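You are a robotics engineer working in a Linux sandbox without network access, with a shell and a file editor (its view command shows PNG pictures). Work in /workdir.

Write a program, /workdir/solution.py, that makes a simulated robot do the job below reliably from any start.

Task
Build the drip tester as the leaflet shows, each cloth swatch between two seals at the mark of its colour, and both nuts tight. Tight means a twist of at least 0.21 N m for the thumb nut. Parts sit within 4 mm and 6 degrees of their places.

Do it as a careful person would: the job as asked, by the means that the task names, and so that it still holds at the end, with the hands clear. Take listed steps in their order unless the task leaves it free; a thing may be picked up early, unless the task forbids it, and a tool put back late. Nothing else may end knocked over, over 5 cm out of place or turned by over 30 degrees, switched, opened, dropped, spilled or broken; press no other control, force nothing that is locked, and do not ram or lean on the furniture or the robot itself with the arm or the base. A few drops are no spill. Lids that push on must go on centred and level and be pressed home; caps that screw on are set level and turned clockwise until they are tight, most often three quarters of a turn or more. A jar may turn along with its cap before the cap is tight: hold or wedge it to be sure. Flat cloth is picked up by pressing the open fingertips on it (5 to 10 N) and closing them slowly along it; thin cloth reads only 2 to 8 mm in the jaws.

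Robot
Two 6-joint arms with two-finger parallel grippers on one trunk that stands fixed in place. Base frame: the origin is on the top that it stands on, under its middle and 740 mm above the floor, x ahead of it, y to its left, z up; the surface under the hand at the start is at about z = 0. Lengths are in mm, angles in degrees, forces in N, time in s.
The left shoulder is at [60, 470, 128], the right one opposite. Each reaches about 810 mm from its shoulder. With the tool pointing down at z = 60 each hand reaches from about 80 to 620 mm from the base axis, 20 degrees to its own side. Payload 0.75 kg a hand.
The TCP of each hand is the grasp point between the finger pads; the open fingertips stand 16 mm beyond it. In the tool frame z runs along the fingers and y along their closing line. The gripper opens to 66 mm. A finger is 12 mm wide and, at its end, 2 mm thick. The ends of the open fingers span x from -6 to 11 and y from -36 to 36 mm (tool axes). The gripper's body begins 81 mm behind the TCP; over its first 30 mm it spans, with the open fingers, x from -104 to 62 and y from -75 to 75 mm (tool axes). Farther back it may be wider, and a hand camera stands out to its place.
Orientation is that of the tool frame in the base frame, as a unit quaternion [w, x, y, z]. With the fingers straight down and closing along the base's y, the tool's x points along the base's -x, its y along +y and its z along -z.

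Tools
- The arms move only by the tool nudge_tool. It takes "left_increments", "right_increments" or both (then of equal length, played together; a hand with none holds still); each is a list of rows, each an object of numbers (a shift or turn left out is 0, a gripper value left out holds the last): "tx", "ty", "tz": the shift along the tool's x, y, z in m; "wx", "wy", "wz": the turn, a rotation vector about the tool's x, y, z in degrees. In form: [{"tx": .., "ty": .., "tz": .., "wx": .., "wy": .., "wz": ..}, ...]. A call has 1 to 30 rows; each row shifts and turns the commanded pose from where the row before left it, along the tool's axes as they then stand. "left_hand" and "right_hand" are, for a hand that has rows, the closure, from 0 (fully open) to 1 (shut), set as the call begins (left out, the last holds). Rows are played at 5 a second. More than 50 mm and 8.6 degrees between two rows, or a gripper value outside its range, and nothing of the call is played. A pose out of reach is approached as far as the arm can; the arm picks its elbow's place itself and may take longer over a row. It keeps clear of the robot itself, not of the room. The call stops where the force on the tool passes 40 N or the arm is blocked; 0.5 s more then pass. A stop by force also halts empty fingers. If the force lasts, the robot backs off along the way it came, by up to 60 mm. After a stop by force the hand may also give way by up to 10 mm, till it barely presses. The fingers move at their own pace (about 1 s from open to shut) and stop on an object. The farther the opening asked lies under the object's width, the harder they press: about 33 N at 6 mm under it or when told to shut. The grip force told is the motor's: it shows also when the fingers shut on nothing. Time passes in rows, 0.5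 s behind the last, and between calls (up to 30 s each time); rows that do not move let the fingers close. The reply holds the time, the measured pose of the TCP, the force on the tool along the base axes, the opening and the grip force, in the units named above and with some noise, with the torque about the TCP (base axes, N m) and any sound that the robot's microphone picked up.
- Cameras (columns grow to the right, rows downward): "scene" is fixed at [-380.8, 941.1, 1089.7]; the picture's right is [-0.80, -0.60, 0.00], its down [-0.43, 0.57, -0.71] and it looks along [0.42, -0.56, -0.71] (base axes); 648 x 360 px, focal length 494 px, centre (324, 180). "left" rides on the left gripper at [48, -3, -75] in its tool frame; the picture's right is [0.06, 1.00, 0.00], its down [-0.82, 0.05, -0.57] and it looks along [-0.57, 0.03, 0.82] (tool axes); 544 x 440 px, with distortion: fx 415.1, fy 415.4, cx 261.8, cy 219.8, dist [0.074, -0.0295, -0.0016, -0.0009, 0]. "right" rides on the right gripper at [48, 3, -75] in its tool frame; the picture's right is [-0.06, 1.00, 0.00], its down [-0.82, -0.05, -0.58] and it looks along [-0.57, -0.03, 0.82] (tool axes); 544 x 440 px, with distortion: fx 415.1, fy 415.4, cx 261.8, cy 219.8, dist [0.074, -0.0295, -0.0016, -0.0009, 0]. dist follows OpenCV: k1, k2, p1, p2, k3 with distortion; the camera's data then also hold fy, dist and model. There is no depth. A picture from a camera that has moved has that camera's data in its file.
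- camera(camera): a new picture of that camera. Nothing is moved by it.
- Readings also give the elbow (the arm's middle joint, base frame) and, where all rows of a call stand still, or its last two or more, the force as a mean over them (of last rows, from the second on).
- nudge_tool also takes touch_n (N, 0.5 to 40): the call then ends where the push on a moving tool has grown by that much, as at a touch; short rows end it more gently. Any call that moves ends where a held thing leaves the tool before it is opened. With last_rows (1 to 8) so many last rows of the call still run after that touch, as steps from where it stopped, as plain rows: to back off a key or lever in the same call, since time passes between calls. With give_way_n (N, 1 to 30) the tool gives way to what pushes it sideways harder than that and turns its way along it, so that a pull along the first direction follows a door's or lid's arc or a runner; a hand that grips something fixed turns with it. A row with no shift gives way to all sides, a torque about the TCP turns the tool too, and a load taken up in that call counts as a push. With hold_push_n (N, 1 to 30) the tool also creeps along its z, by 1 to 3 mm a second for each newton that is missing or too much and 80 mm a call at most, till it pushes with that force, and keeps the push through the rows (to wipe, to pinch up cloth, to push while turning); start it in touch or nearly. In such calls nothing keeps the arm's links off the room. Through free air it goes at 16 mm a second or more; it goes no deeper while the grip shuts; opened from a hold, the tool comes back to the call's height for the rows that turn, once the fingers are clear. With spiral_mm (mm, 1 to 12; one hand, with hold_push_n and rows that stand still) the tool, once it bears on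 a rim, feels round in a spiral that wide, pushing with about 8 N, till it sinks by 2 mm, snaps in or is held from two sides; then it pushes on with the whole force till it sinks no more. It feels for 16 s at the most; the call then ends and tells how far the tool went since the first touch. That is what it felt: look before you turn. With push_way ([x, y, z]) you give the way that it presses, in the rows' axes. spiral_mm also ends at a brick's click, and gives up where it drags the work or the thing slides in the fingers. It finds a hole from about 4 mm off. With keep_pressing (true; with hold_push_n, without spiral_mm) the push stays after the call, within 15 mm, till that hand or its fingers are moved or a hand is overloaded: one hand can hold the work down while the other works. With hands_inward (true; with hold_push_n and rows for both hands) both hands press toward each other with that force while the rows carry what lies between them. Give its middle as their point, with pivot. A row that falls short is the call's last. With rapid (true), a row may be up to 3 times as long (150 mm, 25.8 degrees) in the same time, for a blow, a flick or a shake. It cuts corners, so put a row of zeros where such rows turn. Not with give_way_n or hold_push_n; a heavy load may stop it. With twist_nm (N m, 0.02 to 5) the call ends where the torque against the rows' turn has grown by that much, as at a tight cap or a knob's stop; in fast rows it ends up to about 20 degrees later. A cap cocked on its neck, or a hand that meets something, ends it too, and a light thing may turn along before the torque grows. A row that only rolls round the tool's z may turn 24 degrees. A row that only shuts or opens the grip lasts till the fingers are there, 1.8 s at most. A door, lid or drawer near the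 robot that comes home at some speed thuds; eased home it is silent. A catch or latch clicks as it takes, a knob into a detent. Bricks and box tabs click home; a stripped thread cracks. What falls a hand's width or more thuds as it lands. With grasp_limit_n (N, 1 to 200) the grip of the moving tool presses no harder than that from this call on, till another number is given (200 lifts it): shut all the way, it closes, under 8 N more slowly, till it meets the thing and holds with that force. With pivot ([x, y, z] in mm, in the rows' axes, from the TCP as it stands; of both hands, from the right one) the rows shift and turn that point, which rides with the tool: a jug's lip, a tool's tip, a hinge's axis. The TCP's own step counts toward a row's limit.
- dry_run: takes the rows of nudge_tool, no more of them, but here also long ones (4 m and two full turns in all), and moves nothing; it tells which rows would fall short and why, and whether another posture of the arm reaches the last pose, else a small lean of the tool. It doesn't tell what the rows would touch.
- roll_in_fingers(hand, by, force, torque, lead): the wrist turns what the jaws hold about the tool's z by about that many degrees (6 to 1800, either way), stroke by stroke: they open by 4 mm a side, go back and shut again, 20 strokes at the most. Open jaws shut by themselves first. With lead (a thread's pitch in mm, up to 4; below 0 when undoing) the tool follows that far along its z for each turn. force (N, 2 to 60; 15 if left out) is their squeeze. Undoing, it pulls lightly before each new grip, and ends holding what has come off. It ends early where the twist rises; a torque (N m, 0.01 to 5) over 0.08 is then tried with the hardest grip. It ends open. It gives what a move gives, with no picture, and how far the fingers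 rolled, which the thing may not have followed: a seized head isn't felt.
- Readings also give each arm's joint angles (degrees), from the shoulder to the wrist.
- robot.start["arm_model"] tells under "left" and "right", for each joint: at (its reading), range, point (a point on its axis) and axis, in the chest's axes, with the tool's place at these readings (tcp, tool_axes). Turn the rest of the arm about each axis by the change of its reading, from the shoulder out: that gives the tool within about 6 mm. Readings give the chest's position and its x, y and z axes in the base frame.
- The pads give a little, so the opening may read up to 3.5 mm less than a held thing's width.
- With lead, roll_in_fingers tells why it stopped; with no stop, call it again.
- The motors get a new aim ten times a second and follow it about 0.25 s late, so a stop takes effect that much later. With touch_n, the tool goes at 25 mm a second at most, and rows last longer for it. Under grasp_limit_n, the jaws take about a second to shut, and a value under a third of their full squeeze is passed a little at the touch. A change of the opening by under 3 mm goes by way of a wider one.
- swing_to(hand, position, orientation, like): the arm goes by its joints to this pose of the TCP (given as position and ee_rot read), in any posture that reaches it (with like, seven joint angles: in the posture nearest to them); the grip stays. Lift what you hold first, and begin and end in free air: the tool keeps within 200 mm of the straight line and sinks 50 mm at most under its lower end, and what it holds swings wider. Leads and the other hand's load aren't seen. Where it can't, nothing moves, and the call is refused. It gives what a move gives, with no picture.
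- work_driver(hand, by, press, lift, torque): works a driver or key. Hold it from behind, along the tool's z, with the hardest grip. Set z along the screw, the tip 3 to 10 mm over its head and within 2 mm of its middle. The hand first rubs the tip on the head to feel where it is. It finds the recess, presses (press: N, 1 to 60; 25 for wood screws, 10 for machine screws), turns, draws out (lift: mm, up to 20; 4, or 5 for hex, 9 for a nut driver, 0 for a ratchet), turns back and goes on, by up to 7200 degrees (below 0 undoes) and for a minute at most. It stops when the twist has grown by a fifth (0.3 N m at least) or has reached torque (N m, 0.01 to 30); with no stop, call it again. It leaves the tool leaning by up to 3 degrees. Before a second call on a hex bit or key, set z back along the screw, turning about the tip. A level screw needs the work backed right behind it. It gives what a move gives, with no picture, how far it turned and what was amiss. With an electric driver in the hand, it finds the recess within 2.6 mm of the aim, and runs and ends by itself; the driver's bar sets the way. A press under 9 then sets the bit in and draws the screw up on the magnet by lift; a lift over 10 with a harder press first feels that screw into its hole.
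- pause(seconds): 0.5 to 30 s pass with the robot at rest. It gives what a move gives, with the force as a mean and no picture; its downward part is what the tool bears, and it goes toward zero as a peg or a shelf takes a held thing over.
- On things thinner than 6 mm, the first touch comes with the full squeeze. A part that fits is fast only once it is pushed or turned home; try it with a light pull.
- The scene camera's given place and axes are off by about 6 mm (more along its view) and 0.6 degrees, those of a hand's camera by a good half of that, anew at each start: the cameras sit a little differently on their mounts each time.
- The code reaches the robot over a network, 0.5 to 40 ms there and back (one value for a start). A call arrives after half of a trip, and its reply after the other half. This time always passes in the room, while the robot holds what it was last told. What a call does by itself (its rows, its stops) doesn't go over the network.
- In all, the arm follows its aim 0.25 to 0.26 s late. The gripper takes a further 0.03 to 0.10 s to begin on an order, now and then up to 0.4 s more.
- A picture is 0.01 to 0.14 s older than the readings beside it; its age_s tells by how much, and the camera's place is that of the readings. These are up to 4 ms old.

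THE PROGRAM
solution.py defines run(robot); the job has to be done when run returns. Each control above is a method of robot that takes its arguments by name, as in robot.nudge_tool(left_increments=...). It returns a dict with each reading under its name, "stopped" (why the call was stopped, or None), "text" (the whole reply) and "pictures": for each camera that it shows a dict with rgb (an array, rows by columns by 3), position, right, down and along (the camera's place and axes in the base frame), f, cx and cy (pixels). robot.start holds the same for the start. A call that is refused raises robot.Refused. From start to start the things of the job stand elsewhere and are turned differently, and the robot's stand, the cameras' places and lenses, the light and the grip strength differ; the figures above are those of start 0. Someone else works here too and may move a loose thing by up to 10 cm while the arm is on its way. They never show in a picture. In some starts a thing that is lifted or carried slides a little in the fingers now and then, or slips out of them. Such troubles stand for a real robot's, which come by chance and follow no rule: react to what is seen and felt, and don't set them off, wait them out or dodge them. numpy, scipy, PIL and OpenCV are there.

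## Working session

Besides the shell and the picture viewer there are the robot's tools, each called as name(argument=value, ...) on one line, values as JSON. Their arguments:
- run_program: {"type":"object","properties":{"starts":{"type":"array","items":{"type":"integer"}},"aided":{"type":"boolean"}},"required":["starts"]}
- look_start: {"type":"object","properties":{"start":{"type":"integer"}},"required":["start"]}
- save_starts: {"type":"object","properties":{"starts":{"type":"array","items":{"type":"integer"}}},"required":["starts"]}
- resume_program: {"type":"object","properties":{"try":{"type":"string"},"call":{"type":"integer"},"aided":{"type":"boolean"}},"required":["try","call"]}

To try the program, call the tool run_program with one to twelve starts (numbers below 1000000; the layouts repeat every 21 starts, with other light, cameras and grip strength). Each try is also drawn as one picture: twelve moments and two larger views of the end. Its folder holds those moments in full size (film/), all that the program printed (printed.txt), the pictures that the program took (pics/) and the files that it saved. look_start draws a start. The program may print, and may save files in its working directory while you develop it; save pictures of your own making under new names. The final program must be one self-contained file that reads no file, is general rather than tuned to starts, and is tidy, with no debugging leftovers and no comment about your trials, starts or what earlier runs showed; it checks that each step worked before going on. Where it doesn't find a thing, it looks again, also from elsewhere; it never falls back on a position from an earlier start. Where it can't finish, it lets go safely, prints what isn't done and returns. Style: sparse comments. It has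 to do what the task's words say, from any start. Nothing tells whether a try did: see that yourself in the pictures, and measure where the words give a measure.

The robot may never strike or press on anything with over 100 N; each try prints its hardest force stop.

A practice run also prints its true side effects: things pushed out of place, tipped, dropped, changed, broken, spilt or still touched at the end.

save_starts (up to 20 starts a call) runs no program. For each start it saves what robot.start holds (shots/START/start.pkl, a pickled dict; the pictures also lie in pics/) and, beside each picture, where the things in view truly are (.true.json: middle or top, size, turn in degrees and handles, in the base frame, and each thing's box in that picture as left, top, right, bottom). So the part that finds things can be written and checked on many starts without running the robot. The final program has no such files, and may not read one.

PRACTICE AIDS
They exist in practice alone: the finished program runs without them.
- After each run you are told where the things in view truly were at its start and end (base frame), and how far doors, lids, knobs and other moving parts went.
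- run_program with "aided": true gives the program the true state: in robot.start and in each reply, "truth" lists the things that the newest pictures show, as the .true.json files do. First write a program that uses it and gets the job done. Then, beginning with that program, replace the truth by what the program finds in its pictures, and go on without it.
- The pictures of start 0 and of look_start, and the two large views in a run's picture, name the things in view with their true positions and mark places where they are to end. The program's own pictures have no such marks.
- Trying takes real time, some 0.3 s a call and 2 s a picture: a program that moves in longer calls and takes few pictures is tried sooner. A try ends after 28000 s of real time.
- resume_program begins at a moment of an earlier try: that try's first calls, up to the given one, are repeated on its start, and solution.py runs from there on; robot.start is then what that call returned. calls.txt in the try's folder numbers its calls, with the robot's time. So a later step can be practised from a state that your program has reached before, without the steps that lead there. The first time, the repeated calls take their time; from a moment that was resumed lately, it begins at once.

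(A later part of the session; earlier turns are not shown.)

```bash
cd /workdir; cat src/d_vision.py
```

```text
# ---------------------------------------------------------------- pictures

# For each material, the least and the most of log(red/green), log(blue/green) and log(brightness),
# with the table's colour as the unit.
TONES = np.array([
    [[-0.03, -0.08, -1.2], [0.04, 0.04, 0.4]],  # TABLE
    [[-0.14, 0.08, -0.5], [-0.04, 0.26, 0.8]],  # WHITE
    [[-0.20, -0.03, -4.0], [0.04, 0.30, -0.88]],  # BLACK
    [[-0.15, 0.17, -1.0], [-0.08, 0.27, -0.22]],  # GREY
    [[-3.00, 0.00, -2.5], [-0.34, 0.40, 0.3]],  # TEAL
    [[0.38, -2.00, -2.0], [2.00, 0.10, 0.5]],  # ORANGE
    [[-1.00, 0.60, -2.0], [0.20, 3.00, 0.3]],  # BLUE
    [[0.00, -4.00, -2.2], [0.40, -0.45, 0.4]],  # YELLOW
    [[-0.08, -4.00, -2.5], [0.50, -0.25, 0.6]],  # BRASS
    [[-0.40, 0.08, -1.1], [-0.15, 0.36, 0.3]],  # GLASS
    [[0.11, -0.45, -1.2], [0.35, -0.08, 0.3]],  # WOOD
    [[-0.16, 0.08, -0.8], [-0.04, 0.30, 0.8]],  # STEEL
    [[-0.16, -0.08, -1.5], [0.06, 0.28, 0.8]],  # MIRROR
    [[-0.25, -0.20, -4.0], [0.20, 0.35, -0.35]],  # BORE
    [[-9.00, -9.00, -9.0], [9.00, 9.00, 9.0]],  # VAGUE
    [[-9.00, -9.00, -9.0], [9.00, 9.00, 9.0]],  # BACKDROP
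], np.float32)
TONE_BLUR = np.array([0.04, 0.05, 0.25], np.float32)
ALIKE = np.all((TONES.mean(1)[:, None] > TONES[:, 0]) & (TONES.mean(1)[:, None] < TONES[:, 1]), axis=2)
DISTINCT = ~(ALIKE | ALIKE.T)
DISTINCT[BACKDROP, BLACK:GLASS] = DISTINCT[BLACK:GLASS, BACKDROP] = True
BORDER = 12


def tones(colours, table):
    red, green, blue = np.moveaxis(np.log(colours * (200 / table).astype(np.float32) + 10), -1, 0)
    return red - green, blue - green, (red + green + blue) / 3 - np.float32(np.log(210))


def table_colour(colours, guess):
    """The colour of those pixels that share the guess's hue, if there are enough of them."""
    red, blue, bright = tones(colours, guess)
    table = (np.abs(red) < 0.04) & (np.abs(blue) < 0.06) & (bright > -0.8)
    return np.median(colours[table], axis=0) if table.mean() > 0.05 else guess


class View:
    """A hand's picture, freed of distortion, with the readings that go with it."""

    def __init__(self, picture, arm):
        self.arm, self.q, self.width = arm, arm.q, arm.width
        self.lens = np.array([[picture["f"], 0, picture["cx"]], [0, picture["fy"], picture["cy"]], [0, 0, 1]])
        self.size = np.array(picture["rgb"].shape[1::-1])
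        maps = cv2.initUndistortRectifyMap(self.lens, np.array(picture["dist"]), None, self.lens,
                                           tuple(self.size.tolist()), cv2.CV_32FC1)
        rgb = cv2.remap(np.ascontiguousarray(picture["rgb"]), *maps, cv2.INTER_CUBIC, borderMode=cv2.BORDER_REPLICATE)
        self.image = cv2.GaussianBlur(rgb.astype(np.float32), (0, 0), 0.7)
        self.suits = None

    def grade(self, table):
        """Works out how well each pixel suits each material, from 0 to 255."""
        blue = self.image[..., 2:]
        glare = np.where((self.image > 250) & (blue <= 250), np.maximum(self.image, blue * table / table[2]), self.image)
        plain, unclipped = tones(self.image, table), tones(glare, table)
        self.suits = np.empty((len(TONES), *self.image.shape[:2]), np.uint8)
        for material, (low, high) in enumerate(TONES):
            channels = unclipped if material == TABLE else plain
            off = [np.maximum(a - c, c - b) / blur for c, a, b, blur in zip(channels, low, high, TONE_BLUR)]
            self.suits[material] = 255 * np.clip(1 - np.maximum(np.maximum(off[0], off[1]), off[2]), 0, 1)

    def frozen(self):
        """A copy whose camera stays where it is now believed to be."""
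        view = copy.copy(self)
        view.arm = types.SimpleNamespace(camera=self.arm.camera, fingers=self.arm.fingers, camera_motion=0)
        return view

    def suit(self, materials, pixels):
        u, v = (np.clip(pixels[..., k] + 0.5, 0, self.size[k] - 1).astype(int) for k in (0, 1))
        return self.suits[materials, v, u] / np.float32(255)

    def shows(self, pixels):
        return np.all((pixels > BORDER) & (pixels < self.size - BORDER), axis=-1)

    def project(self, camera, points):
        local = (points - camera[:3, 3]) @ camera[:3, :3]
        return (local @ self.lens.T)[..., :2] / np.maximum(local[..., 2:], 1)

    def trace(self, camera, points, tangents):
        """The pixels of edge samples and the edges' normals there."""
        pixels = self.project(camera, points)
        along = self.project(camera, points + 0.1 * tangents) - pixels
        return pixels, np.c_[along[:, 1], -along[:, 0]] / (norm(along, axis=1)[:, None] + 1e-12)

    def rays(self, camera, pixels):
        rays = np.c_[pixels, np.ones(len(pixels))] @ inv(self.lens).T @ camera[:3, :3].T
        return rays / norm(rays, axis=1)[:, None]

    def dropped(self, pixels, height):
        """Where the pixels' rays meet a level plane."""
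        camera = self.arm.camera
        rays = self.rays(camera, pixels)
        return camera[:3, 3] + rays * ((camera[2, 3] - height) / np.maximum(-rays[:, 2:], 0.05))

    def rates(self, camera, points, normals):
        """How far a twist moves each point's pixel along its normal."""
        local = (points - camera[:3, 3]) @ camera[:3, :3]
        depth = np.maximum(local[:, 2:], 1)
        across = normals * np.diag(self.lens)[:2] / depth
        shift = np.c_[across, -(across * local[:, :2] / depth).sum(1)] @ camera[:3, :3].T
        return np.c_[shift, np.cross(points, shift)]

    def search(self, pixels, normals, sides, radius):
        """The offset of the likeliest edge along each normal, and how far it is to be trusted."""
        offsets = np.arange(-np.ceil(radius) - 4.5, np.ceil(radius) + 4.6, 0.5)
        spots = (pixels[:, None] + offsets[:, None] * normals[:, None]).astype(np.float32)
        colours = cv2.remap(self.image, spots[..., 0], spots[..., 1], cv2.INTER_CUBIC, borderMode=cv2.BORDER_REPLICATE)
        slope = norm(colours[:, 9:-7] - colours[:, 7:-9], axis=2)
        before, middle, after = slope[:, :-2], slope[:, 1:-1], slope[:, 2:]
        first, second = (0.1 + 0.9 * self.suit(sides[:, [k]], spots) for k in (0, 1))
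        beside = first[:, 4:-14] * second[:, 14:-4]
        trust = (np.clip((middle - 2.5) / 7, 0, 1) * ((middle >= before) & (middle > after))
                 * np.maximum(first[:, 4:-14], first[:, :-18]) * np.maximum(second[:, 14:-4], second[:, 18:]))
        offsets = offsets[9:-9]
        merit = trust * np.sqrt((beside + 0.2) * np.minimum(middle, 50)) * np.exp(-(offsets / radius)**2)
        best = np.arange(len(pixels)), merit.argmax(1)
        bend = np.minimum(before[best] - 2 * middle[best] + after[best], -1e-6)
        return offsets[best[1]] + np.clip(0.25 * (before[best] - after[best]) / bend, -0.5, 0.5), trust[best]


def visible_edges(view, camera, scene, everywhere=False):
    """Points, tangents and the materials to either side of the edges that the scene's first shape shows."""
    shape, pose = scene[0]
    points, tangents = shape.edges(apply(inv(pose), camera[:3, 3]))
    places = apply(pose, points)
    pixels, normals = view.trace(camera, places, tangents @ pose[:3, :3].T)
    keep = np.flatnonzero(((places - camera[:3, 3]) @ camera[:3, 2] > 30) & (view.shows(pixels) | everywhere))
    keep = keep[np.linspace(0, len(keep) - 1, min(len(keep), 500)).astype(int)]
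    beside = np.vstack([pixels[keep] + offset * normals[keep] for offset in (-2, -0.15, 0.15, 2)])
    ranges, materials, owners = (a.reshape(4, -1) for a in cast(scene, camera[:3, 3], view.rays(camera, beside)))
    beyond = ranges[1:3] - norm(places[keep] - camera[:3, 3], axis=1)
    seen = (beyond.max(0) > -1.5) & np.any((owners[1:3] == 0) & (beyond > -12) & (beyond < 3), axis=0)
    seen &= (materials[0] == materials[1]) & (materials[2] == materials[3]) & np.all(materials != VAGUE, axis=0)
    return points[keep[seen]], tangents[keep[seen]], materials[1:3, seen].T


# ------------------------------------------------------------------ belief

class Belief:
    """A Kalman filter over the arms' errors and the poses of the things."""

    def __init__(self):
        self.x, self.cov = np.zeros(0), np.zeros((0, 0))

    def add(self, sigmas):
        self.x = np.r_[self.x, np.zeros(len(sigmas))]
        self.cov = block_diag(self.cov, np.diag(np.square(sigmas)))
        return slice(len(self.x) - len(sigmas), len(self.x))

    def loosen(self, slot, sigmas, keep=1.0):
        self.x[slot] *= keep
        self.cov[slot] *= keep
        self.cov[:, slot] *= keep
        self.cov[slot, slot] += np.diag(np.square(sigmas))


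class Thing:
    """A thing on the table, in a hand or on the base: `parent` is None, the arm or the base.

    It is `askew` if it need not lie flat on the table; `views` are the pictures of it since it fell.
    """

    def __init__(self, belief, kind):
        self.belief, self.kind, self.slot = belief, kind, belief.add(np.zeros(6))
        self.parent, self.anchor, self.offset = None, frame(), frame()
        self.lost, self.askew, self.agreement, self.credit, self.views = False, False, 0.0, 0.0, []

    def put(self, parent, anchor, offset, sigmas):
        """The sigmas tell how far it may be shifted along and turned about the anchor's axes."""
        self.parent, self.anchor, self.offset = parent, anchor, offset
        self.belief.loosen(self.slot, sigmas, keep=0)

    def set_loose(self, lost):
        """Leaves it where it is believed to be, but no longer as part of a hand or the base."""
        pose = self.pose
        anchor = frame(pose[:3, 3] * [1, 1, not lost])
        self.put(None, anchor, frame() if lost else inv(anchor) @ pose, [2, 2, 2, 3, 3, 3])
        self.lost, self.askew, self.views = lost, True, []

    @property
    def centre(self):
        return apply(self.pose, self.kind.shape.centre)

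    @property
    def doubtful(self):
        return 0 < len(self.views) < 3 and not self.lost

    @property
    def root(self):
        return self.parent.root if isinstance(self.parent, Thing) else self

    @property
    def hinge(self):
        own = stepped(self.anchor, self.belief.x[self.slot])
        return self.parent.pose @ own if self.parent else own

    @property
    def pose(self):
        return self.hinge @ self.offset

    def motion(self):
        """Columns: the twist that each entry of the belief gives it."""
        motion = self.parent.motion() if self.parent else np.zeros((6, len(self.belief.x)))
        motion[:, self.slot] += twists(self.hinge)
        return motion


class Hand:
    """Where a hand and its camera truly are, given the readings of the joints."""

    SLACK = np.array([0.7, 0.7, 0.7, 0.2, 0.2, 0.2])

    def __init__(self, belief, name):
        self.belief, self.name = belief, name
        self.joints = belief.add([1.5, 1, 1, 2.2, 1.6, 2.2, 0.15, 0.3, 0.5, 0.5])
        self.flange = belief.add([0.7, 0.7, 0.7, 0.3, 0.3, 0.3])
        self.slack = belief.add(self.SLACK)
        self.mount = belief.add([2.5, 2.5, 4.5, 0.25, 0.25, 0.25])
        self.q, self.last_seen, self.width, self.table, self.held = np.zeros(6), np.zeros(6), OPEN, None, None

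    def bends(self, q):
        """How the joints' zero errors and their give under the arm's weight add to the readings."""
        return np.c_[np.eye(6), np.diag(gravity(self.name, q))[:, 1:5]]

    def pose_at(self, q):
        x = self.belief.x
        return stepped(forward(self.name, q + self.bends(q) @ x[self.joints]), x[self.flange] + x[self.slack])

    def joints_for(self, pose):
        """The readings at which the tool truly has this pose, or None."""
        x = self.belief.x
        q = inverse(self.name, pose @ inv(stepped(frame(), x[self.flange] + x[self.slack])))
        return None if q is None else q - self.bends(q - x[self.joints][:6]) @ x[self.joints]

    @property
    def pose(self):
        return self.pose_at(self.q)

    @property
    def camera(self):
        return self.pose @ stepped(MOUNT[self.name], self.belief.x[self.mount])

    def motion(self):
        motion, bends = np.zeros((6, len(self.belief.x))), self.bends(self.q)
        motion[:, self.joints] = joint_twists(self.name, self.q + bends @ self.belief.x[self.joints]) @ bends
        motion[:, self.flange] = motion[:, self.slack] = twists(self.pose)
        return motion

    @property
    def camera_motion(self):
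        motion = self.motion()
        motion[:, self.mount] = twists(self.camera)
        return motion

    @property
    def fingers(self):
        pose = self.pose
        return [(shape, pose @ frame([0, side * self.width / 2, 0])) for side, shape in FINGERS.items()]

    def age(self):
        """What the model of the arm misses stays much the same only over short moves."""
        keep = 0.98 * np.exp(-norm(self.q - self.last_seen) / 40)
        self.belief.loosen(self.slack, self.SLACK * np.sqrt(1 - keep**2), keep)
        self.last_seen = self.q


class Fit:
    """Moves the belief till a thing's edges lie on those in a picture."""

    def __init__(self, view, thing, alone=False):
        self.view, self.thing, self.belief = view, thing, thing.belief
        self.prior = self.belief.x.copy()
        self.link = thing.motion() - (0 if alone else view.arm.camera_motion)
        self.gain = self.belief.cov @ self.link.T
        self.spread = self.link @ self.gain
        self.information, self.pull = np.zeros((6, 6)), np.zeros(6)
        self.agreement = self.count = self.met = self.tried = 0
        self.unsettled = self.spread

    def placed(self, edges):
        camera, pose = self.view.arm.camera, self.thing.pose
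        points = apply(pose, edges[0])
        return (camera, points, *self.view.trace(camera, points, edges[1] @ pose[:3, :3].T))

    def slide(self, edges):
        """Tries all likely shifts in the picture, takes the best and gives its score."""
        keep = np.flatnonzero(DISTINCT[tuple(edges[2].T)])
        if len(keep) < 6:
            return 0.0
        edges = [a[keep[::len(keep) // 90 + 1]] for a in edges]
        view, sides = self.view, edges[2]
        camera, points, pixels, normals = self.placed(edges)
        middle = points[np.argsort(norm(pixels - view.size / 2, axis=1))[:len(points) // 2]].mean(0)
        rates = view.rates(camera, np.array([middle, middle]), np.eye(2))
        scatter = rates @ self.spread @ rates.T + 0.01 * np.eye(2)
        ways = self.gain @ rates.T @ inv(scatter)
        self.unsettled = self.spread - self.link @ ways @ rates @ self.spread
        variances, axes = np.linalg.eigh(scatter)
        sigmas = np.minimum(np.sqrt(variances), 120)
        step = max(1.5, np.sqrt(sigmas.prod() / 80))
        grid = np.array(list(itertools.product(*(np.arange(-n, n + 1) * step for n in (3.5 * sigmas / step).round()))))
        oddness = norm(grid / np.maximum(sigmas, step / 2), axis=1)
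        shifts, oddness = grid[oddness < 3.6] @ axes.T, oddness[oddness < 3.6]
        moves = np.array([twist[:3] + np.cross(twist[3:], points) for twist in (self.link @ ways).T])
        spots = view.project(camera, points + np.tensordot(shifts, moves, 1))
        reach = max(3, step) * normals
        match = view.suit(sides[:, 0], spots - reach) * view.suit(sides[:, 1], spots + reach)
        scores = np.where(view.shows(spots), match, 0.2).mean(1) * (1 - 0.01 * oddness**2)
        self.belief.x = self.prior + ways @ shifts[scores.argmax()]
        return scores.max()

    def settle(self, edges):
        if len(edges[0]) < 6:
            self.agreement = self.count = self.met = self.tried = 0
            return
        view, sides = self.view, edges[2]
        telling = DISTINCT[tuple(sides.T)]
        camera, points, pixels, normals = self.placed(edges)
        noise = np.hypot(0.5, 0.25 * view.lens[0, 0] / norm(points - camera[:3, 3], axis=1))
        rates = view.rates(camera, points, normals)
        doubt = np.sqrt(np.abs((rates @ self.unsettled * rates).sum(1)).max())
        least = 2.2 * np.median(noise) + 0.7
        for radius in np.geomspace(np.clip(2.5 * doubt, least + 1.5, 16), least, 5):
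            offsets, trust = view.search(pixels, normals, sides, radius)
            weights = (trust * np.where(telling, 1, 0.4 * min(1, 4 / radius)**2) * view.shows(pixels)
                       / (1 + (2 * offsets / radius)**2)**2 / noise**2 * min(0.5, 40 / len(points)))
            self.information = rates.T @ (rates * weights[:, None])
            pull = rates.T @ (weights * offsets) + self.information @ self.link @ (self.belief.x - self.prior)
            self.pull = np.linalg.solve(np.eye(6) + self.information @ self.spread, pull)
            self.belief.x = self.prior + self.gain @ self.pull
            camera, points, pixels, normals = self.placed(edges)
            rates = view.rates(camera, points, normals)
        offsets, trust = view.search(pixels, normals, sides, least)
        met = (trust > 0.25) & (np.abs(offsets) < 0.8 * least)
        self.count, self.met, self.tried = telling.sum(), met.sum(), len(met)
        self.agreement = np.sum(telling & met) / max(self.count, 1)
        self.unsettled = np.linalg.solve(np.eye(6) + self.spread @ self.information, self.spread)

    def evidence(self):
        """Edges that were found count for the fit, the others against it."""
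        return self.met - TWO_FACED.get(self.thing.kind, 0.5) * self.tried

    def surprise(self):
        """How many sigmas the fit lies from what was believed."""
        return np.sqrt(abs(self.pull @ self.spread @ self.pull))

    def vagueness(self):
        """How well the fit tells where the thing is, seen from the camera."""
        rates = np.c_[np.eye(3), np.cross(self.thing.pose[:3, 3], np.eye(3))]
        return np.sqrt(np.linalg.eigvalsh(rates @ self.unsettled @ rates.T).max())

    def accept(self):
        learnt = np.linalg.solve(np.eye(6) + self.information @ self.spread, self.information)
        cov = self.belief.cov - self.gain @ learnt @ self.gain.T
        self.belief.cov = (cov + cov.T) / 2
        self.thing.agreement, self.thing.lost = self.agreement, False

    def reject(self):
        self.belief.x = self.prior.copy()
```

```bash
cd /workdir; cat src/e_world.py
```

```text
# ------------------------------------------------------------------- world

LEANS = (15, 35, 70)
ASKEW = np.array([6, 6, 3, 5, 5, 6])


def on_sight(eye, point, height):
    """Where the line from the eye through a point has this height."""
    return eye + (point - eye) * (eye[2] - height) / (eye[2] - point[2])


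class World:
    """The things that have been seen so far."""

    def __init__(self):
        self.belief, self.things, self.spare, self.table = Belief(), [], None, None
        self.surveyed, self.wariness, self.failed, self.seats = False, 0.0, [], []

    def all_of(self, kind):
        return [thing for thing in self.things if thing.kind is kind]

    def missing(self):
        return [kind for kind in KINDS if sum(not thing.lost for thing in self.all_of(kind)) < kind.count]

    def astray(self, kind):
        """Whether a part of this kind has gone from its place, and may now lie on its side."""
        return self.surveyed and kind.width > 0 and any(thing.lost for thing in self.all_of(kind))

    def fallen(self, kind):
        """Whether a part of this kind has gone that may now lie anyhow and on anything."""
        return self.astray(kind) and any(thing.lost and thing.askew for thing in self.all_of(kind))

    def scene(self, view, first=None):
        shown = [first] * (first is not None) + [
            t for t in self.things if t is not first and (not t.root.lost or first and t.root is first.root)]
        return [(thing.kind.shape, thing.pose) for thing in shown] + view.arm.fingers + FIXTURES + [(self.table, frame())]

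    def edges(self, view, thing):
        """The edges that a thing shows, with those of all that is built on it, in its own frame."""
        pieces = []
        for member in [thing] + [t for t in self.things if t.root is thing and t is not thing]:
            points, tangents, sides = visible_edges(view, view.arm.camera, self.scene(view, member))
            relative = inv(thing.pose) @ member.pose
            pieces.append((apply(relative, points), tangents @ relative[:3, :3].T, sides))
        return [np.vstack(piece) for piece in zip(*pieces)]

    def insight(self, view, q, thing):
        """How much of a thing's outline, in its worst direction, the camera would see at these joint readings."""
        before, view.arm.q = view.arm.q, q
        _, tangents, sides = self.edges(view, thing)
        view.arm.q = before
        level = tangents[DISTINCT[tuple(sides.T)], :2]
        return np.linalg.eigvalsh(level.T @ level)[0]

    def calibrate(self, arm, views):
        """Finds the table's colour and, from the fingers' outline, how the camera sits on its mount."""
        colours = np.vstack([view.image[::6, ::6].reshape(-1, 3) for view in views])
        warm = (colours[:, 1] > 70) & (colours[:, 0] > 1.12 * colours[:, 2])
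        arm.table = table_colour(colours, np.median(colours[warm if warm.mean() > 0.2 else ...], axis=0))
        blend = copy.copy(views[0])
        blend.image = np.median([view.image for view in views], axis=0)
        blend.grade(arm.table)
        pieces = [line(*(FINGER_OUTLINE[[k, k + 1]] + [0, views[0].width / 2, 0])[::side] * [1, side, 1], spacing)
                  for side in ENDS for k, spacing in ((0, 1.5), (2, 0.7), (3, 1.5))]
        points, tangents = (np.vstack(a) for a in zip(*pieces))
        edges = points, tangents, np.tile([MIRROR, BLACK], (len(points), 1))
        fingers = Thing(self.belief, None)
        fingers.put(arm, frame(), frame(), np.zeros(6))
        trials = []
        for depth in (0, -5, 5, -10, 10, -15, 15):
            self.belief.x[arm.mount] = [0, 0, depth, 0, 0, 0]
            fit = Fit(blend, fingers)
            fit.slide(edges)
            fit.settle(edges)
            fit.settle(edges)
            trials.append((fit.agreement - 0.005 * abs(depth), fit, self.belief.x))
            fit.reject()
        _, fit, found = max(trials, key=lambda trial: trial[0])
        self.belief.x = found
        if fit.agreement > 0.5:
            fit.accept()
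        else:
            self.belief.x[arm.mount] = 0

    def see(self, view, sought=()):
        """Brings the belief up to date with a picture, and looks for what is sought or missing."""
        arm = view.arm
        arm.q, arm.width = view.q, view.width
        arm.age()
        arm.table = (arm.table + table_colour(view.image[::6, ::6].reshape(-1, 3), arm.table)) / 2
        view.grade(arm.table)
        for thing in self.things:
            thing.agreement = None
            self.belief.loosen(thing.slot, self.freedom(thing) * (0.12 if thing is arm.held else 0.015 + 0.4 * (thing.kind is LEAFLET)))
        camera = arm.camera
        shown = {thing: view.shows(view.project(camera, apply(thing.pose, thing.kind.shape.cloud))).sum()
                 / norm(thing.pose[:3, 3] - camera[:3, 3]) for thing in self.things if not thing.root.lost}
        for thing in sorted(shown, key=lambda t: (t is not arm.held, t.kind is LEAFLET, t.root is not t, -shown[t])):
            if shown[thing] and not thing.root.lost and norm(thing.pose[:3, 3] - camera[:3, 3]) < 650 + thing.kind.high[0]:
                self.track(view, thing)
                if thing.doubtful:
                    self.reconsider(view, thing)
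        self.discover(view, [kind for kind in KINDS if kind in sought or kind in self.missing()])
        view.suits = None

    def freedom(self, thing):
        """How far a thing may have been knocked, along and about the axes of its anchor."""
        turn = int(1 < tipping(thing.offset) < 179 or not thing.kind.round)
        if isinstance(thing.parent, Hand):
            return np.array([4, 0.7, 4, 1.5, 8, 2])
        if thing.parent:
            return np.array([2, 2, 1.5, 1.5, 1.5, turn])
        if thing.askew or thing.kind is FUNNEL:
            return ASKEW
        return np.array([6, 6, 0, 0, 0, 3 * turn])

    def match(self, view, thing, edges):
        fit = Fit(view, thing, alone=thing.kind is LEAFLET)
        before = view.project(view.arm.camera, apply(thing.pose, edges[0]))
        fit.slide(edges)
        fit.settle(edges)
        if np.abs(view.project(view.arm.camera, apply(thing.pose, edges[0])) - before).max() > 5:
            fit.settle(self.edges(view, thing))
        return fit

    def track(self, view, thing):
        """Fits a thing where it is believed to be; only a clearly better fit may move it farther."""
        edges = self.edges(view, thing)
        if DISTINCT[tuple(edges[2].T)].sum() < 8:
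            return
        fit = self.match(view, thing, edges)
        tight = fit.agreement if fit.count >= 8 and fit.surprise() < 5 else 0
        if tight >= 0.85:
            return fit.accept()
        found, cov = self.belief.x, self.belief.cov.copy()
        large = not (thing.kind.round or thing.parent)
        for leeway in (1, 5) if large else (1,):
            fit.reject()
            self.belief.loosen(thing.slot, self.freedom(thing) * leeway)
            loose = self.match(view, thing, edges)
            telling = loose.count >= 50 and loose.agreement >= 0.75 and loose.vagueness() < 2 if large else loose.count >= 14
            if telling and loose.agreement >= max(0.6, tight + 0.12):
                return loose.accept()
        self.belief.x, self.belief.cov = found, cov
        if tight >= 0.5:
            return fit.accept()
        fit.reject()
        thing.agreement = fit.agreement
        near = np.median(norm(apply(thing.pose, edges[0]) - view.arm.camera[:3, 3], axis=1)) < 500
        if not thing.parent and near and fit.agreement < 0.3 and (large or self.exposure(view, thing) > 0.3):
            thing.lost = bool(fit.count >= (60 if large else 20) or fit.count >= 14 and self.filling(view, thing) < 0.25)

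    def reconsider(self, view, thing):
        """Chooses anew how a fallen thing lies, by this picture and the earlier ones together."""
        kind, askew, agreement, eye = thing.kind, thing.askew, thing.agreement, view.arm.camera[:3, 3]
        if self.exposure(view, thing) < 0.4 or any(norm(eye - other.arm.camera[:3, 3]) < 45 for other in thing.views):
            return
        thing.lost = thing.askew = True
        level = frame(thing.pose[:3, 3] * [1, 1, 0], rot_z(heading(thing.pose[:3, 0]))), frame(), [8, 8, 0, 0, 0, 3]
        seeds = [(thing.hinge, thing.offset, ASKEW)] + (self.round_seeds(view, kind, thing.centre) if kind.round else [level])
        if not self.adopt(view, kind, seeds, np.logical_or(*self.unexplained(view))) and (agreement is None or agreement > 0.5):
            thing.lost, thing.askew, thing.agreement = False, askew, agreement

    def hiding(self, eye, point):
        """How much of the ground round a point is hidden from an eye."""
        rays = point + circle(0, 0, 20, 0)[0] - eye
        lengths = norm(rays, axis=1)
        scene = [(t.kind.shape, t.pose) for t in self.things if not t.root.lost and not isinstance(t.parent, Hand)]
        return np.mean(cast(scene + FIXTURES, eye, rays / lengths[:, None])[0] < lengths - 45)

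    def unexplained(self, view):
        """The pixels that should show the bare table, and those that don't look as they should."""
        camera, (width, height) = view.arm.camera, view.size
        pixels = np.mgrid[1.5:width:4, 1.5:height:4].T
        scene = self.scene(view)
        ranges, materials, owners = cast(scene, camera[:3, 3], view.rays(camera, pixels.reshape(-1, 2)))
        printed = np.array([shape is LEAFLET.shape for shape, _ in scene])[owners]
        expected = cv2.resize(np.where((ranges > 700) | printed, VAGUE, materials).reshape(pixels.shape[:2]).astype(np.uint8),
                              (width, height), interpolation=cv2.INTER_NEAREST)
        odd = (np.take_along_axis(view.suits, expected[None], 0)[0] < 128).astype(np.uint8)
        return (cv2.erode((expected == TABLE).astype(np.uint8), np.ones((5, 5))) > 0,
                cv2.morphologyEx(odd, cv2.MORPH_OPEN, np.ones((5, 5))) > 0)

    def discover(self, view, kinds):
        bare, odd = self.unexplained(view) if kinds else (None, None)
        for kind in kinds:
            while kind.round or kind in self.missing():
                where = bare | odd if self.fallen(kind) else bare
                if not any(self.adopt(view, kind, seeds, where) for seeds in self.candidates(view, kind, where)):
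                    break
                bare, odd = self.unexplained(view)

    def candidates(self, view, kind, where):
        """For each patch of the kind's colour, poses from which to start a fit."""
        eye, size, fallen = view.arm.camera[:3, 3], kind.high - kind.low, self.fallen(kind)
        patches = cv2.morphologyEx(((view.suits[kind.colour] > 128) & where).astype(np.uint8), cv2.MORPH_OPEN, np.ones((2, 2)))
        _, labels, stats, _ = cv2.connectedComponentsWithStats(cv2.morphologyEx(patches, cv2.MORPH_CLOSE, np.ones((3, 3))))
        by_table = cv2.dilate(view.suits[TABLE], np.ones((7, 7))) > 200

        def dropped(mask, height):
            return view.dropped(np.argwhere(mask)[:, ::-1], height)

        for seat in self.seats:
            if fallen and seat.kind is kind and not seat.thing and view.shows(view.project(view.arm.camera, seat.pose[:3, 3])):
                yield [(seat.pose, frame(), ASKEW / 2)]
        for label in 1 + np.argsort(-stats[1:, cv2.CC_STAT_AREA])[:8]:
            if stats[label, cv2.CC_STAT_AREA] < 25:
                break
            patch = labels == label
            level = kind.middle(0) if kind.round else 7 * (kind is not LEAFLET)
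            middle = dropped(patch, level).mean(0)
            area = stats[label, cv2.CC_STAT_AREA] * (norm(middle - eye) / view.lens[0, 0])**2
            if area < 0.15 * min(size[0] * size[1], 40000) or area > (4 + 4 * fallen) * size[0] * max(size[1:]):
                continue
            if kind.round:
                yield self.round_seeds(view, kind, middle)
            else:
                yield [seed for floor in ((0, 10, 25, 50, 80, 110) if fallen else (0,)) for seed in self.straight_seeds(
                    kind, on_sight(eye, middle, level + floor), dropped(patch & by_table, level + floor), floor)]

    def floors(self, view, kind, middle, rise):
        """The heights of the surfaces that may bear a thing whose middle, `rise` above them, is seen at `middle`."""
        heights, above = np.arange(4, 280, 4), 1e5 * UP
        rays = (on_sight(view.arm.camera[:3, 3], middle, heights[:, None, None] + rise)
                + circle(0, 0, 0.4 * kind.width, 0)[0][::3] - above)
        scene = [(thing.kind.shape, thing.pose) for thing in self.things if not thing.root.lost and not isinstance(thing.parent, Hand)]
        rays /= norm(rays, axis=2, keepdims=True)
        tops = (above[2] + rays[..., 2] * cast(scene, above, rays.reshape(-1, 3))[0].reshape(rays.shape[:2])).max(1)
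        return list(tops[np.abs(tops - heights) <= 2])

    def round_seeds(self, view, kind, middle):
        seeds, fallen = [], self.fallen(kind)
        rests = kind.rests if self.astray(kind) else kind.rests[:kind is FUNNEL]
        for tipped in (0, *rests, *LEANS * fallen):
            sideways, rise, sigma = 0 < tipped < 180, kind.middle(tipped), 5 + 0.15 * kind.height
            others = self.floors(view, kind, middle, rise) if fallen else [SEAL.height] * (kind is FUNNEL and not tipped)
            for floor in [0, *others]:
                free = bool(floor or tipped in LEANS or kind is FUNNEL)
                place = on_sight(view.arm.camera[:3, 3], middle, floor + rise) - rise * UP
                sigmas = [sigma, sigma, 2.5 * free, (2 + 3 * fallen) * free, (4 + 3 * fallen) * free, 10 * sideways]
                seeds += [(frame(place, rot_z(yaw)), kind.resting(tipped), sigmas)
                          for yaw in range(0, 360, 20 if tipped > 45 else 60)[:None if sideways else 1]]
        return seeds

    def straight_seeds(self, kind, middle, rim, floor):
        """Lays a long side of the kind along the straightest stretches of the patch's rim."""
        seeds = []
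        for _ in range(2):
            if len(rim) < 20:
                break
            normals = np.array([rot_z(angle)[1] for angle in range(0, 180, 2)])
            levels = ((rim - middle) @ normals.T / 4).round()
            tallies = [np.unique(column, return_counts=True) for column in levels.T]
            best = np.argmax([counts.max() for _, counts in tallies])
            on_line = np.abs(levels[:, best] - tallies[best][0][tallies[best][1].argmax()]) < 1.5
            inward = normals[best] * np.sign((middle - rim[on_line].mean(0)) @ normals[best])
            along = rim[on_line] @ np.cross(inward, UP)
            centre = (rim[on_line][along.argmin()] + rim[on_line][along.argmax()]) / 2 - kind.low[1] * inward
            sigma = max(2 * kind.high[0] - np.ptp(along), 0) / 5 + 5
            sigmas = [sigma, 5, 10, 8, 6, 3] if floor else [sigma, 5, 0, 0, 0, 3]
            seeds += [(frame([*centre[:2], floor], rot_z(heading(inward) - 90 + flip)), frame(), sigmas)
                      for flip in ((0, 180) if kind is BASE else (0,))]
            rim = rim[~on_line]
        return seeds

    def adopt(self, view, kind, seeds, where):
        """Takes the best of the seeds for a thing of this kind, if the pictures bear it out."""
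        if not seeds:
            return False
        lost, fallen = [thing for thing in self.all_of(kind) if thing.lost], self.fallen(kind)
        self.spare = self.spare or Thing(self.belief, kind)
        thing = min(lost, key=lambda t: norm(t.pose[:3, 3] - seeds[0][0][:3, 3])) if lost else self.spare
        thing.kind = kind
        earlier = thing.views[-2:] if norm((thing.pose - seeds[0][0])[:2, 3]) < 40 + kind.height / 2 else []
        before = self.belief.x.copy(), self.belief.cov.copy(), thing.anchor, thing.offset, thing.lost
        trials = []
        for anchor, offset, sigmas in seeds:
            thing.put(None, anchor, offset, np.multiply(sigmas, [1, 1, 0, 0, 0, 0]))
            trials.append((self.slid(view, thing), thing.hinge, offset, sigmas))
        fits, families = [], collections.Counter()
        for score, anchor, offset, sigmas in sorted(trials, key=lambda trial: -trial[0] - 0.1 * (trial[3][2] < 1)):
            family = round(tipping(offset)), round(anchor[2, 3]), heading(anchor[:3, 0]) // 90 * fallen
            if score > 0.3 and families[family] < 3 - 2 * fallen and families.total() < 3 + 12 * self.astray(kind):
                families[family] += 1
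                thing.put(None, anchor, offset, np.maximum(sigmas, [15, 15, 0, 0, 0, 0]))
                fit = self.settled(view, thing)
                if self.convincing(view, fit, where):
                    merit = self.merit(fit, earlier) + 0.1 * (sigmas[2] < 1)
                    fits += [(merit, thing.hinge, offset, sigmas)] * (not fallen or self.borne(thing))
        if not fits:
            self.belief.x, self.belief.cov, thing.anchor, thing.offset, thing.lost = before
            return False
        _, anchor, offset, sigmas = max(fits, key=lambda fit: fit[0])
        thing.put(None, anchor, offset, np.multiply(sigmas, [0, 0, 1, 1, 1, 4]) + [60, 60, 0, 0, 0, 0])
        thing.askew, upset = bool(sigmas[2]), fallen or self.surveyed and tipping(offset) > 0
        self.settled(view, thing, alone=kind is LEAFLET).accept()
        thing.views = (earlier + [view.frozen()]) * bool(upset)
        if thing is self.spare:
            self.things.append(thing)
            self.spare = None
        return True

    def slid(self, view, thing):
        raised = thing.hinge[2, 3] > 10
        scene = self.scene(view, thing) if raised else [(thing.kind.shape, thing.pose), (self.table, frame())]
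        return Fit(view, thing, alone=True).slide(visible_edges(view, view.arm.camera, scene, everywhere=True))

    def settled(self, view, thing, alone=True):
        fit = Fit(view, thing, alone)
        if thing.kind.round or not alone:
            fit.unsettled = fit.spread * 1e-4
        for _ in range(1 + alone):
            fit.settle(self.edges(view, thing))
        return fit

    def merit(self, fit, earlier):
        """How well a fit does in its own picture and, carried on from there, in earlier ones."""
        fits, thing = [fit], fit.thing
        for view in earlier:
            fits[-1].accept()
            thing.lost = True
            self.belief.loosen(thing.slot, [1.5, 1.5, 0, 0, 0, 0])
            fits.append(self.match(view, thing, self.edges(view, thing)))
        return np.mean([fit.agreement + fit.evidence() / 200 * thing.kind.round for fit in fits])

    def borne(self, thing):
        """Whether a thing can lie like this: at rest on the table, or against something else."""
        points = apply(thing.pose, thing.kind.shape.cloud)
        lowest = points[:, 2].min()
        resting = lowest < 6 and min(abs(tipping(thing.pose) - rest) for rest in (0, *thing.kind.rests)) < 10
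        gaps = [outside(other.kind.planes, apply(inv(other.pose), points)).min() for other in self.things if other is not thing]
        gaps += [norm((points - pose[:3, 3])[:, :2], axis=1).min() - shape.points[:, 0].max() for shape, pose in FIXTURES]
        return bool(lowest > -7 and (resting or min(gaps) < 6))

    def convincing(self, view, fit, where):
        thing, kind, fallen = fit.thing, fit.thing.kind, self.fallen(fit.thing.kind)
        if fit.agreement < (0.6 if fallen else 0.7) or fit.count < 12 or fit.vagueness() > 3.5:
            return False
        needed = 0.1 if kind is LEAFLET else 0.6 if kind.round and not self.astray(kind) else 0.35
        centre = thing.centre
        crowded = norm(centre[:2]) < 55 or not fallen and any(
            outside(other.kind.planes, apply(inv(other.pose), [centre]))[0] < -3
            for other in self.things if not other.lost and not other.parent)
        reach = min(norm(centre - shoulder) for shoulder in SHOULDER.values())
        placed = self.on_table(centre, 10 if fallen else 25) and (thing.pose[0, 1] > 0.8 if kind is LEAFLET else reach < 650)
        return (placed and not crowded and self.exposure(view, thing) > needed + self.wariness
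                and self.filling(view, thing) > 0.5 + self.wariness and (not fallen or self.filling(view, thing, where) > 0.3))

    def exposure(self, view, thing):
        """The share of a thing's edges that is in the picture and not hidden by something else."""
        seen = visible_edges(view, view.arm.camera, self.scene(view, thing))[0]
        whole = visible_edges(view, view.arm.camera, [(thing.kind.shape, thing.pose), (self.table, frame())], everywhere=True)[0]
        return len(seen) / max(len(whole), 1)

    def filling(self, view, thing, where=None):
        """How well the pixels that the thing covers have its colours; with `where`, only those in that mask count for it."""
        camera = view.arm.camera
        corners = np.clip(view.project(camera, apply(thing.pose, thing.kind.shape.cloud)), BORDER, view.size - BORDER)
        pixels = np.stack(np.meshgrid(*np.linspace(corners.min(0), corners.max(0), 24).T), -1).reshape(-1, 2).astype(int)
        _, materials, owners = cast(self.scene(view, thing), camera[:3, 3], view.rays(camera, pixels))
        own = (owners == 0) & (materials != MIRROR)
        counted = own if where is None else own & where[pixels[:, 1], pixels[:, 0]]
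        return view.suit(materials[counted], pixels[counted]).sum() / max(own.sum(), 1)

    def on_table(self, points, margin):
        return outside(self.table.prisms[0][0], np.atleast_2d(points) * [1, 1, 0] - 100 * UP).max() < -margin

    def survey(self, views):
        """Finds the table's outline, then what is on it."""
        corners = []
        for view in views:
            view.arm.q = view.q
            view.grade(view.arm.table)
            bare = cv2.erode((view.suits[TABLE] > 240).astype(np.uint8), np.ones((5, 5)))
            _, labels, stats, _ = cv2.connectedComponentsWithStats(bare)
            pixels = np.argwhere((bare > 0) & (stats[labels, cv2.CC_STAT_AREA] > 8000))[::7, ::-1]
            spots = view.dropped(pixels, 0)
            corners.append(spots[norm(spots - view.arm.camera[:3, 3], axis=1) < 700])
            view.suits = None
        outline = cv2.boxPoints(cv2.minAreaRect(np.vstack(corners)[:, :2].astype(np.float32)))
        self.table = convex(np.array([[x, y, z] for x, y in outline for z in (-200, -0.05)]), TABLE)
        for self.wariness, order in ((0.2, 1), (0.1, -1), (0.0, 1)):
            for view in views[::order]:
                self.see(view, KINDS)
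                for thing in self.things:
                    thing.credit += 0 if thing.agreement is None else thing.agreement - 0.65
                self.things = [thing for thing in self.things if thing.credit > -1.5]
        found = sorted((thing for thing in self.things if not thing.lost), key=lambda thing: -thing.credit)
        self.things = [thing for kind in KINDS for thing in [t for t in found if t.kind is kind][:kind.count]]
        self.surveyed = True
```

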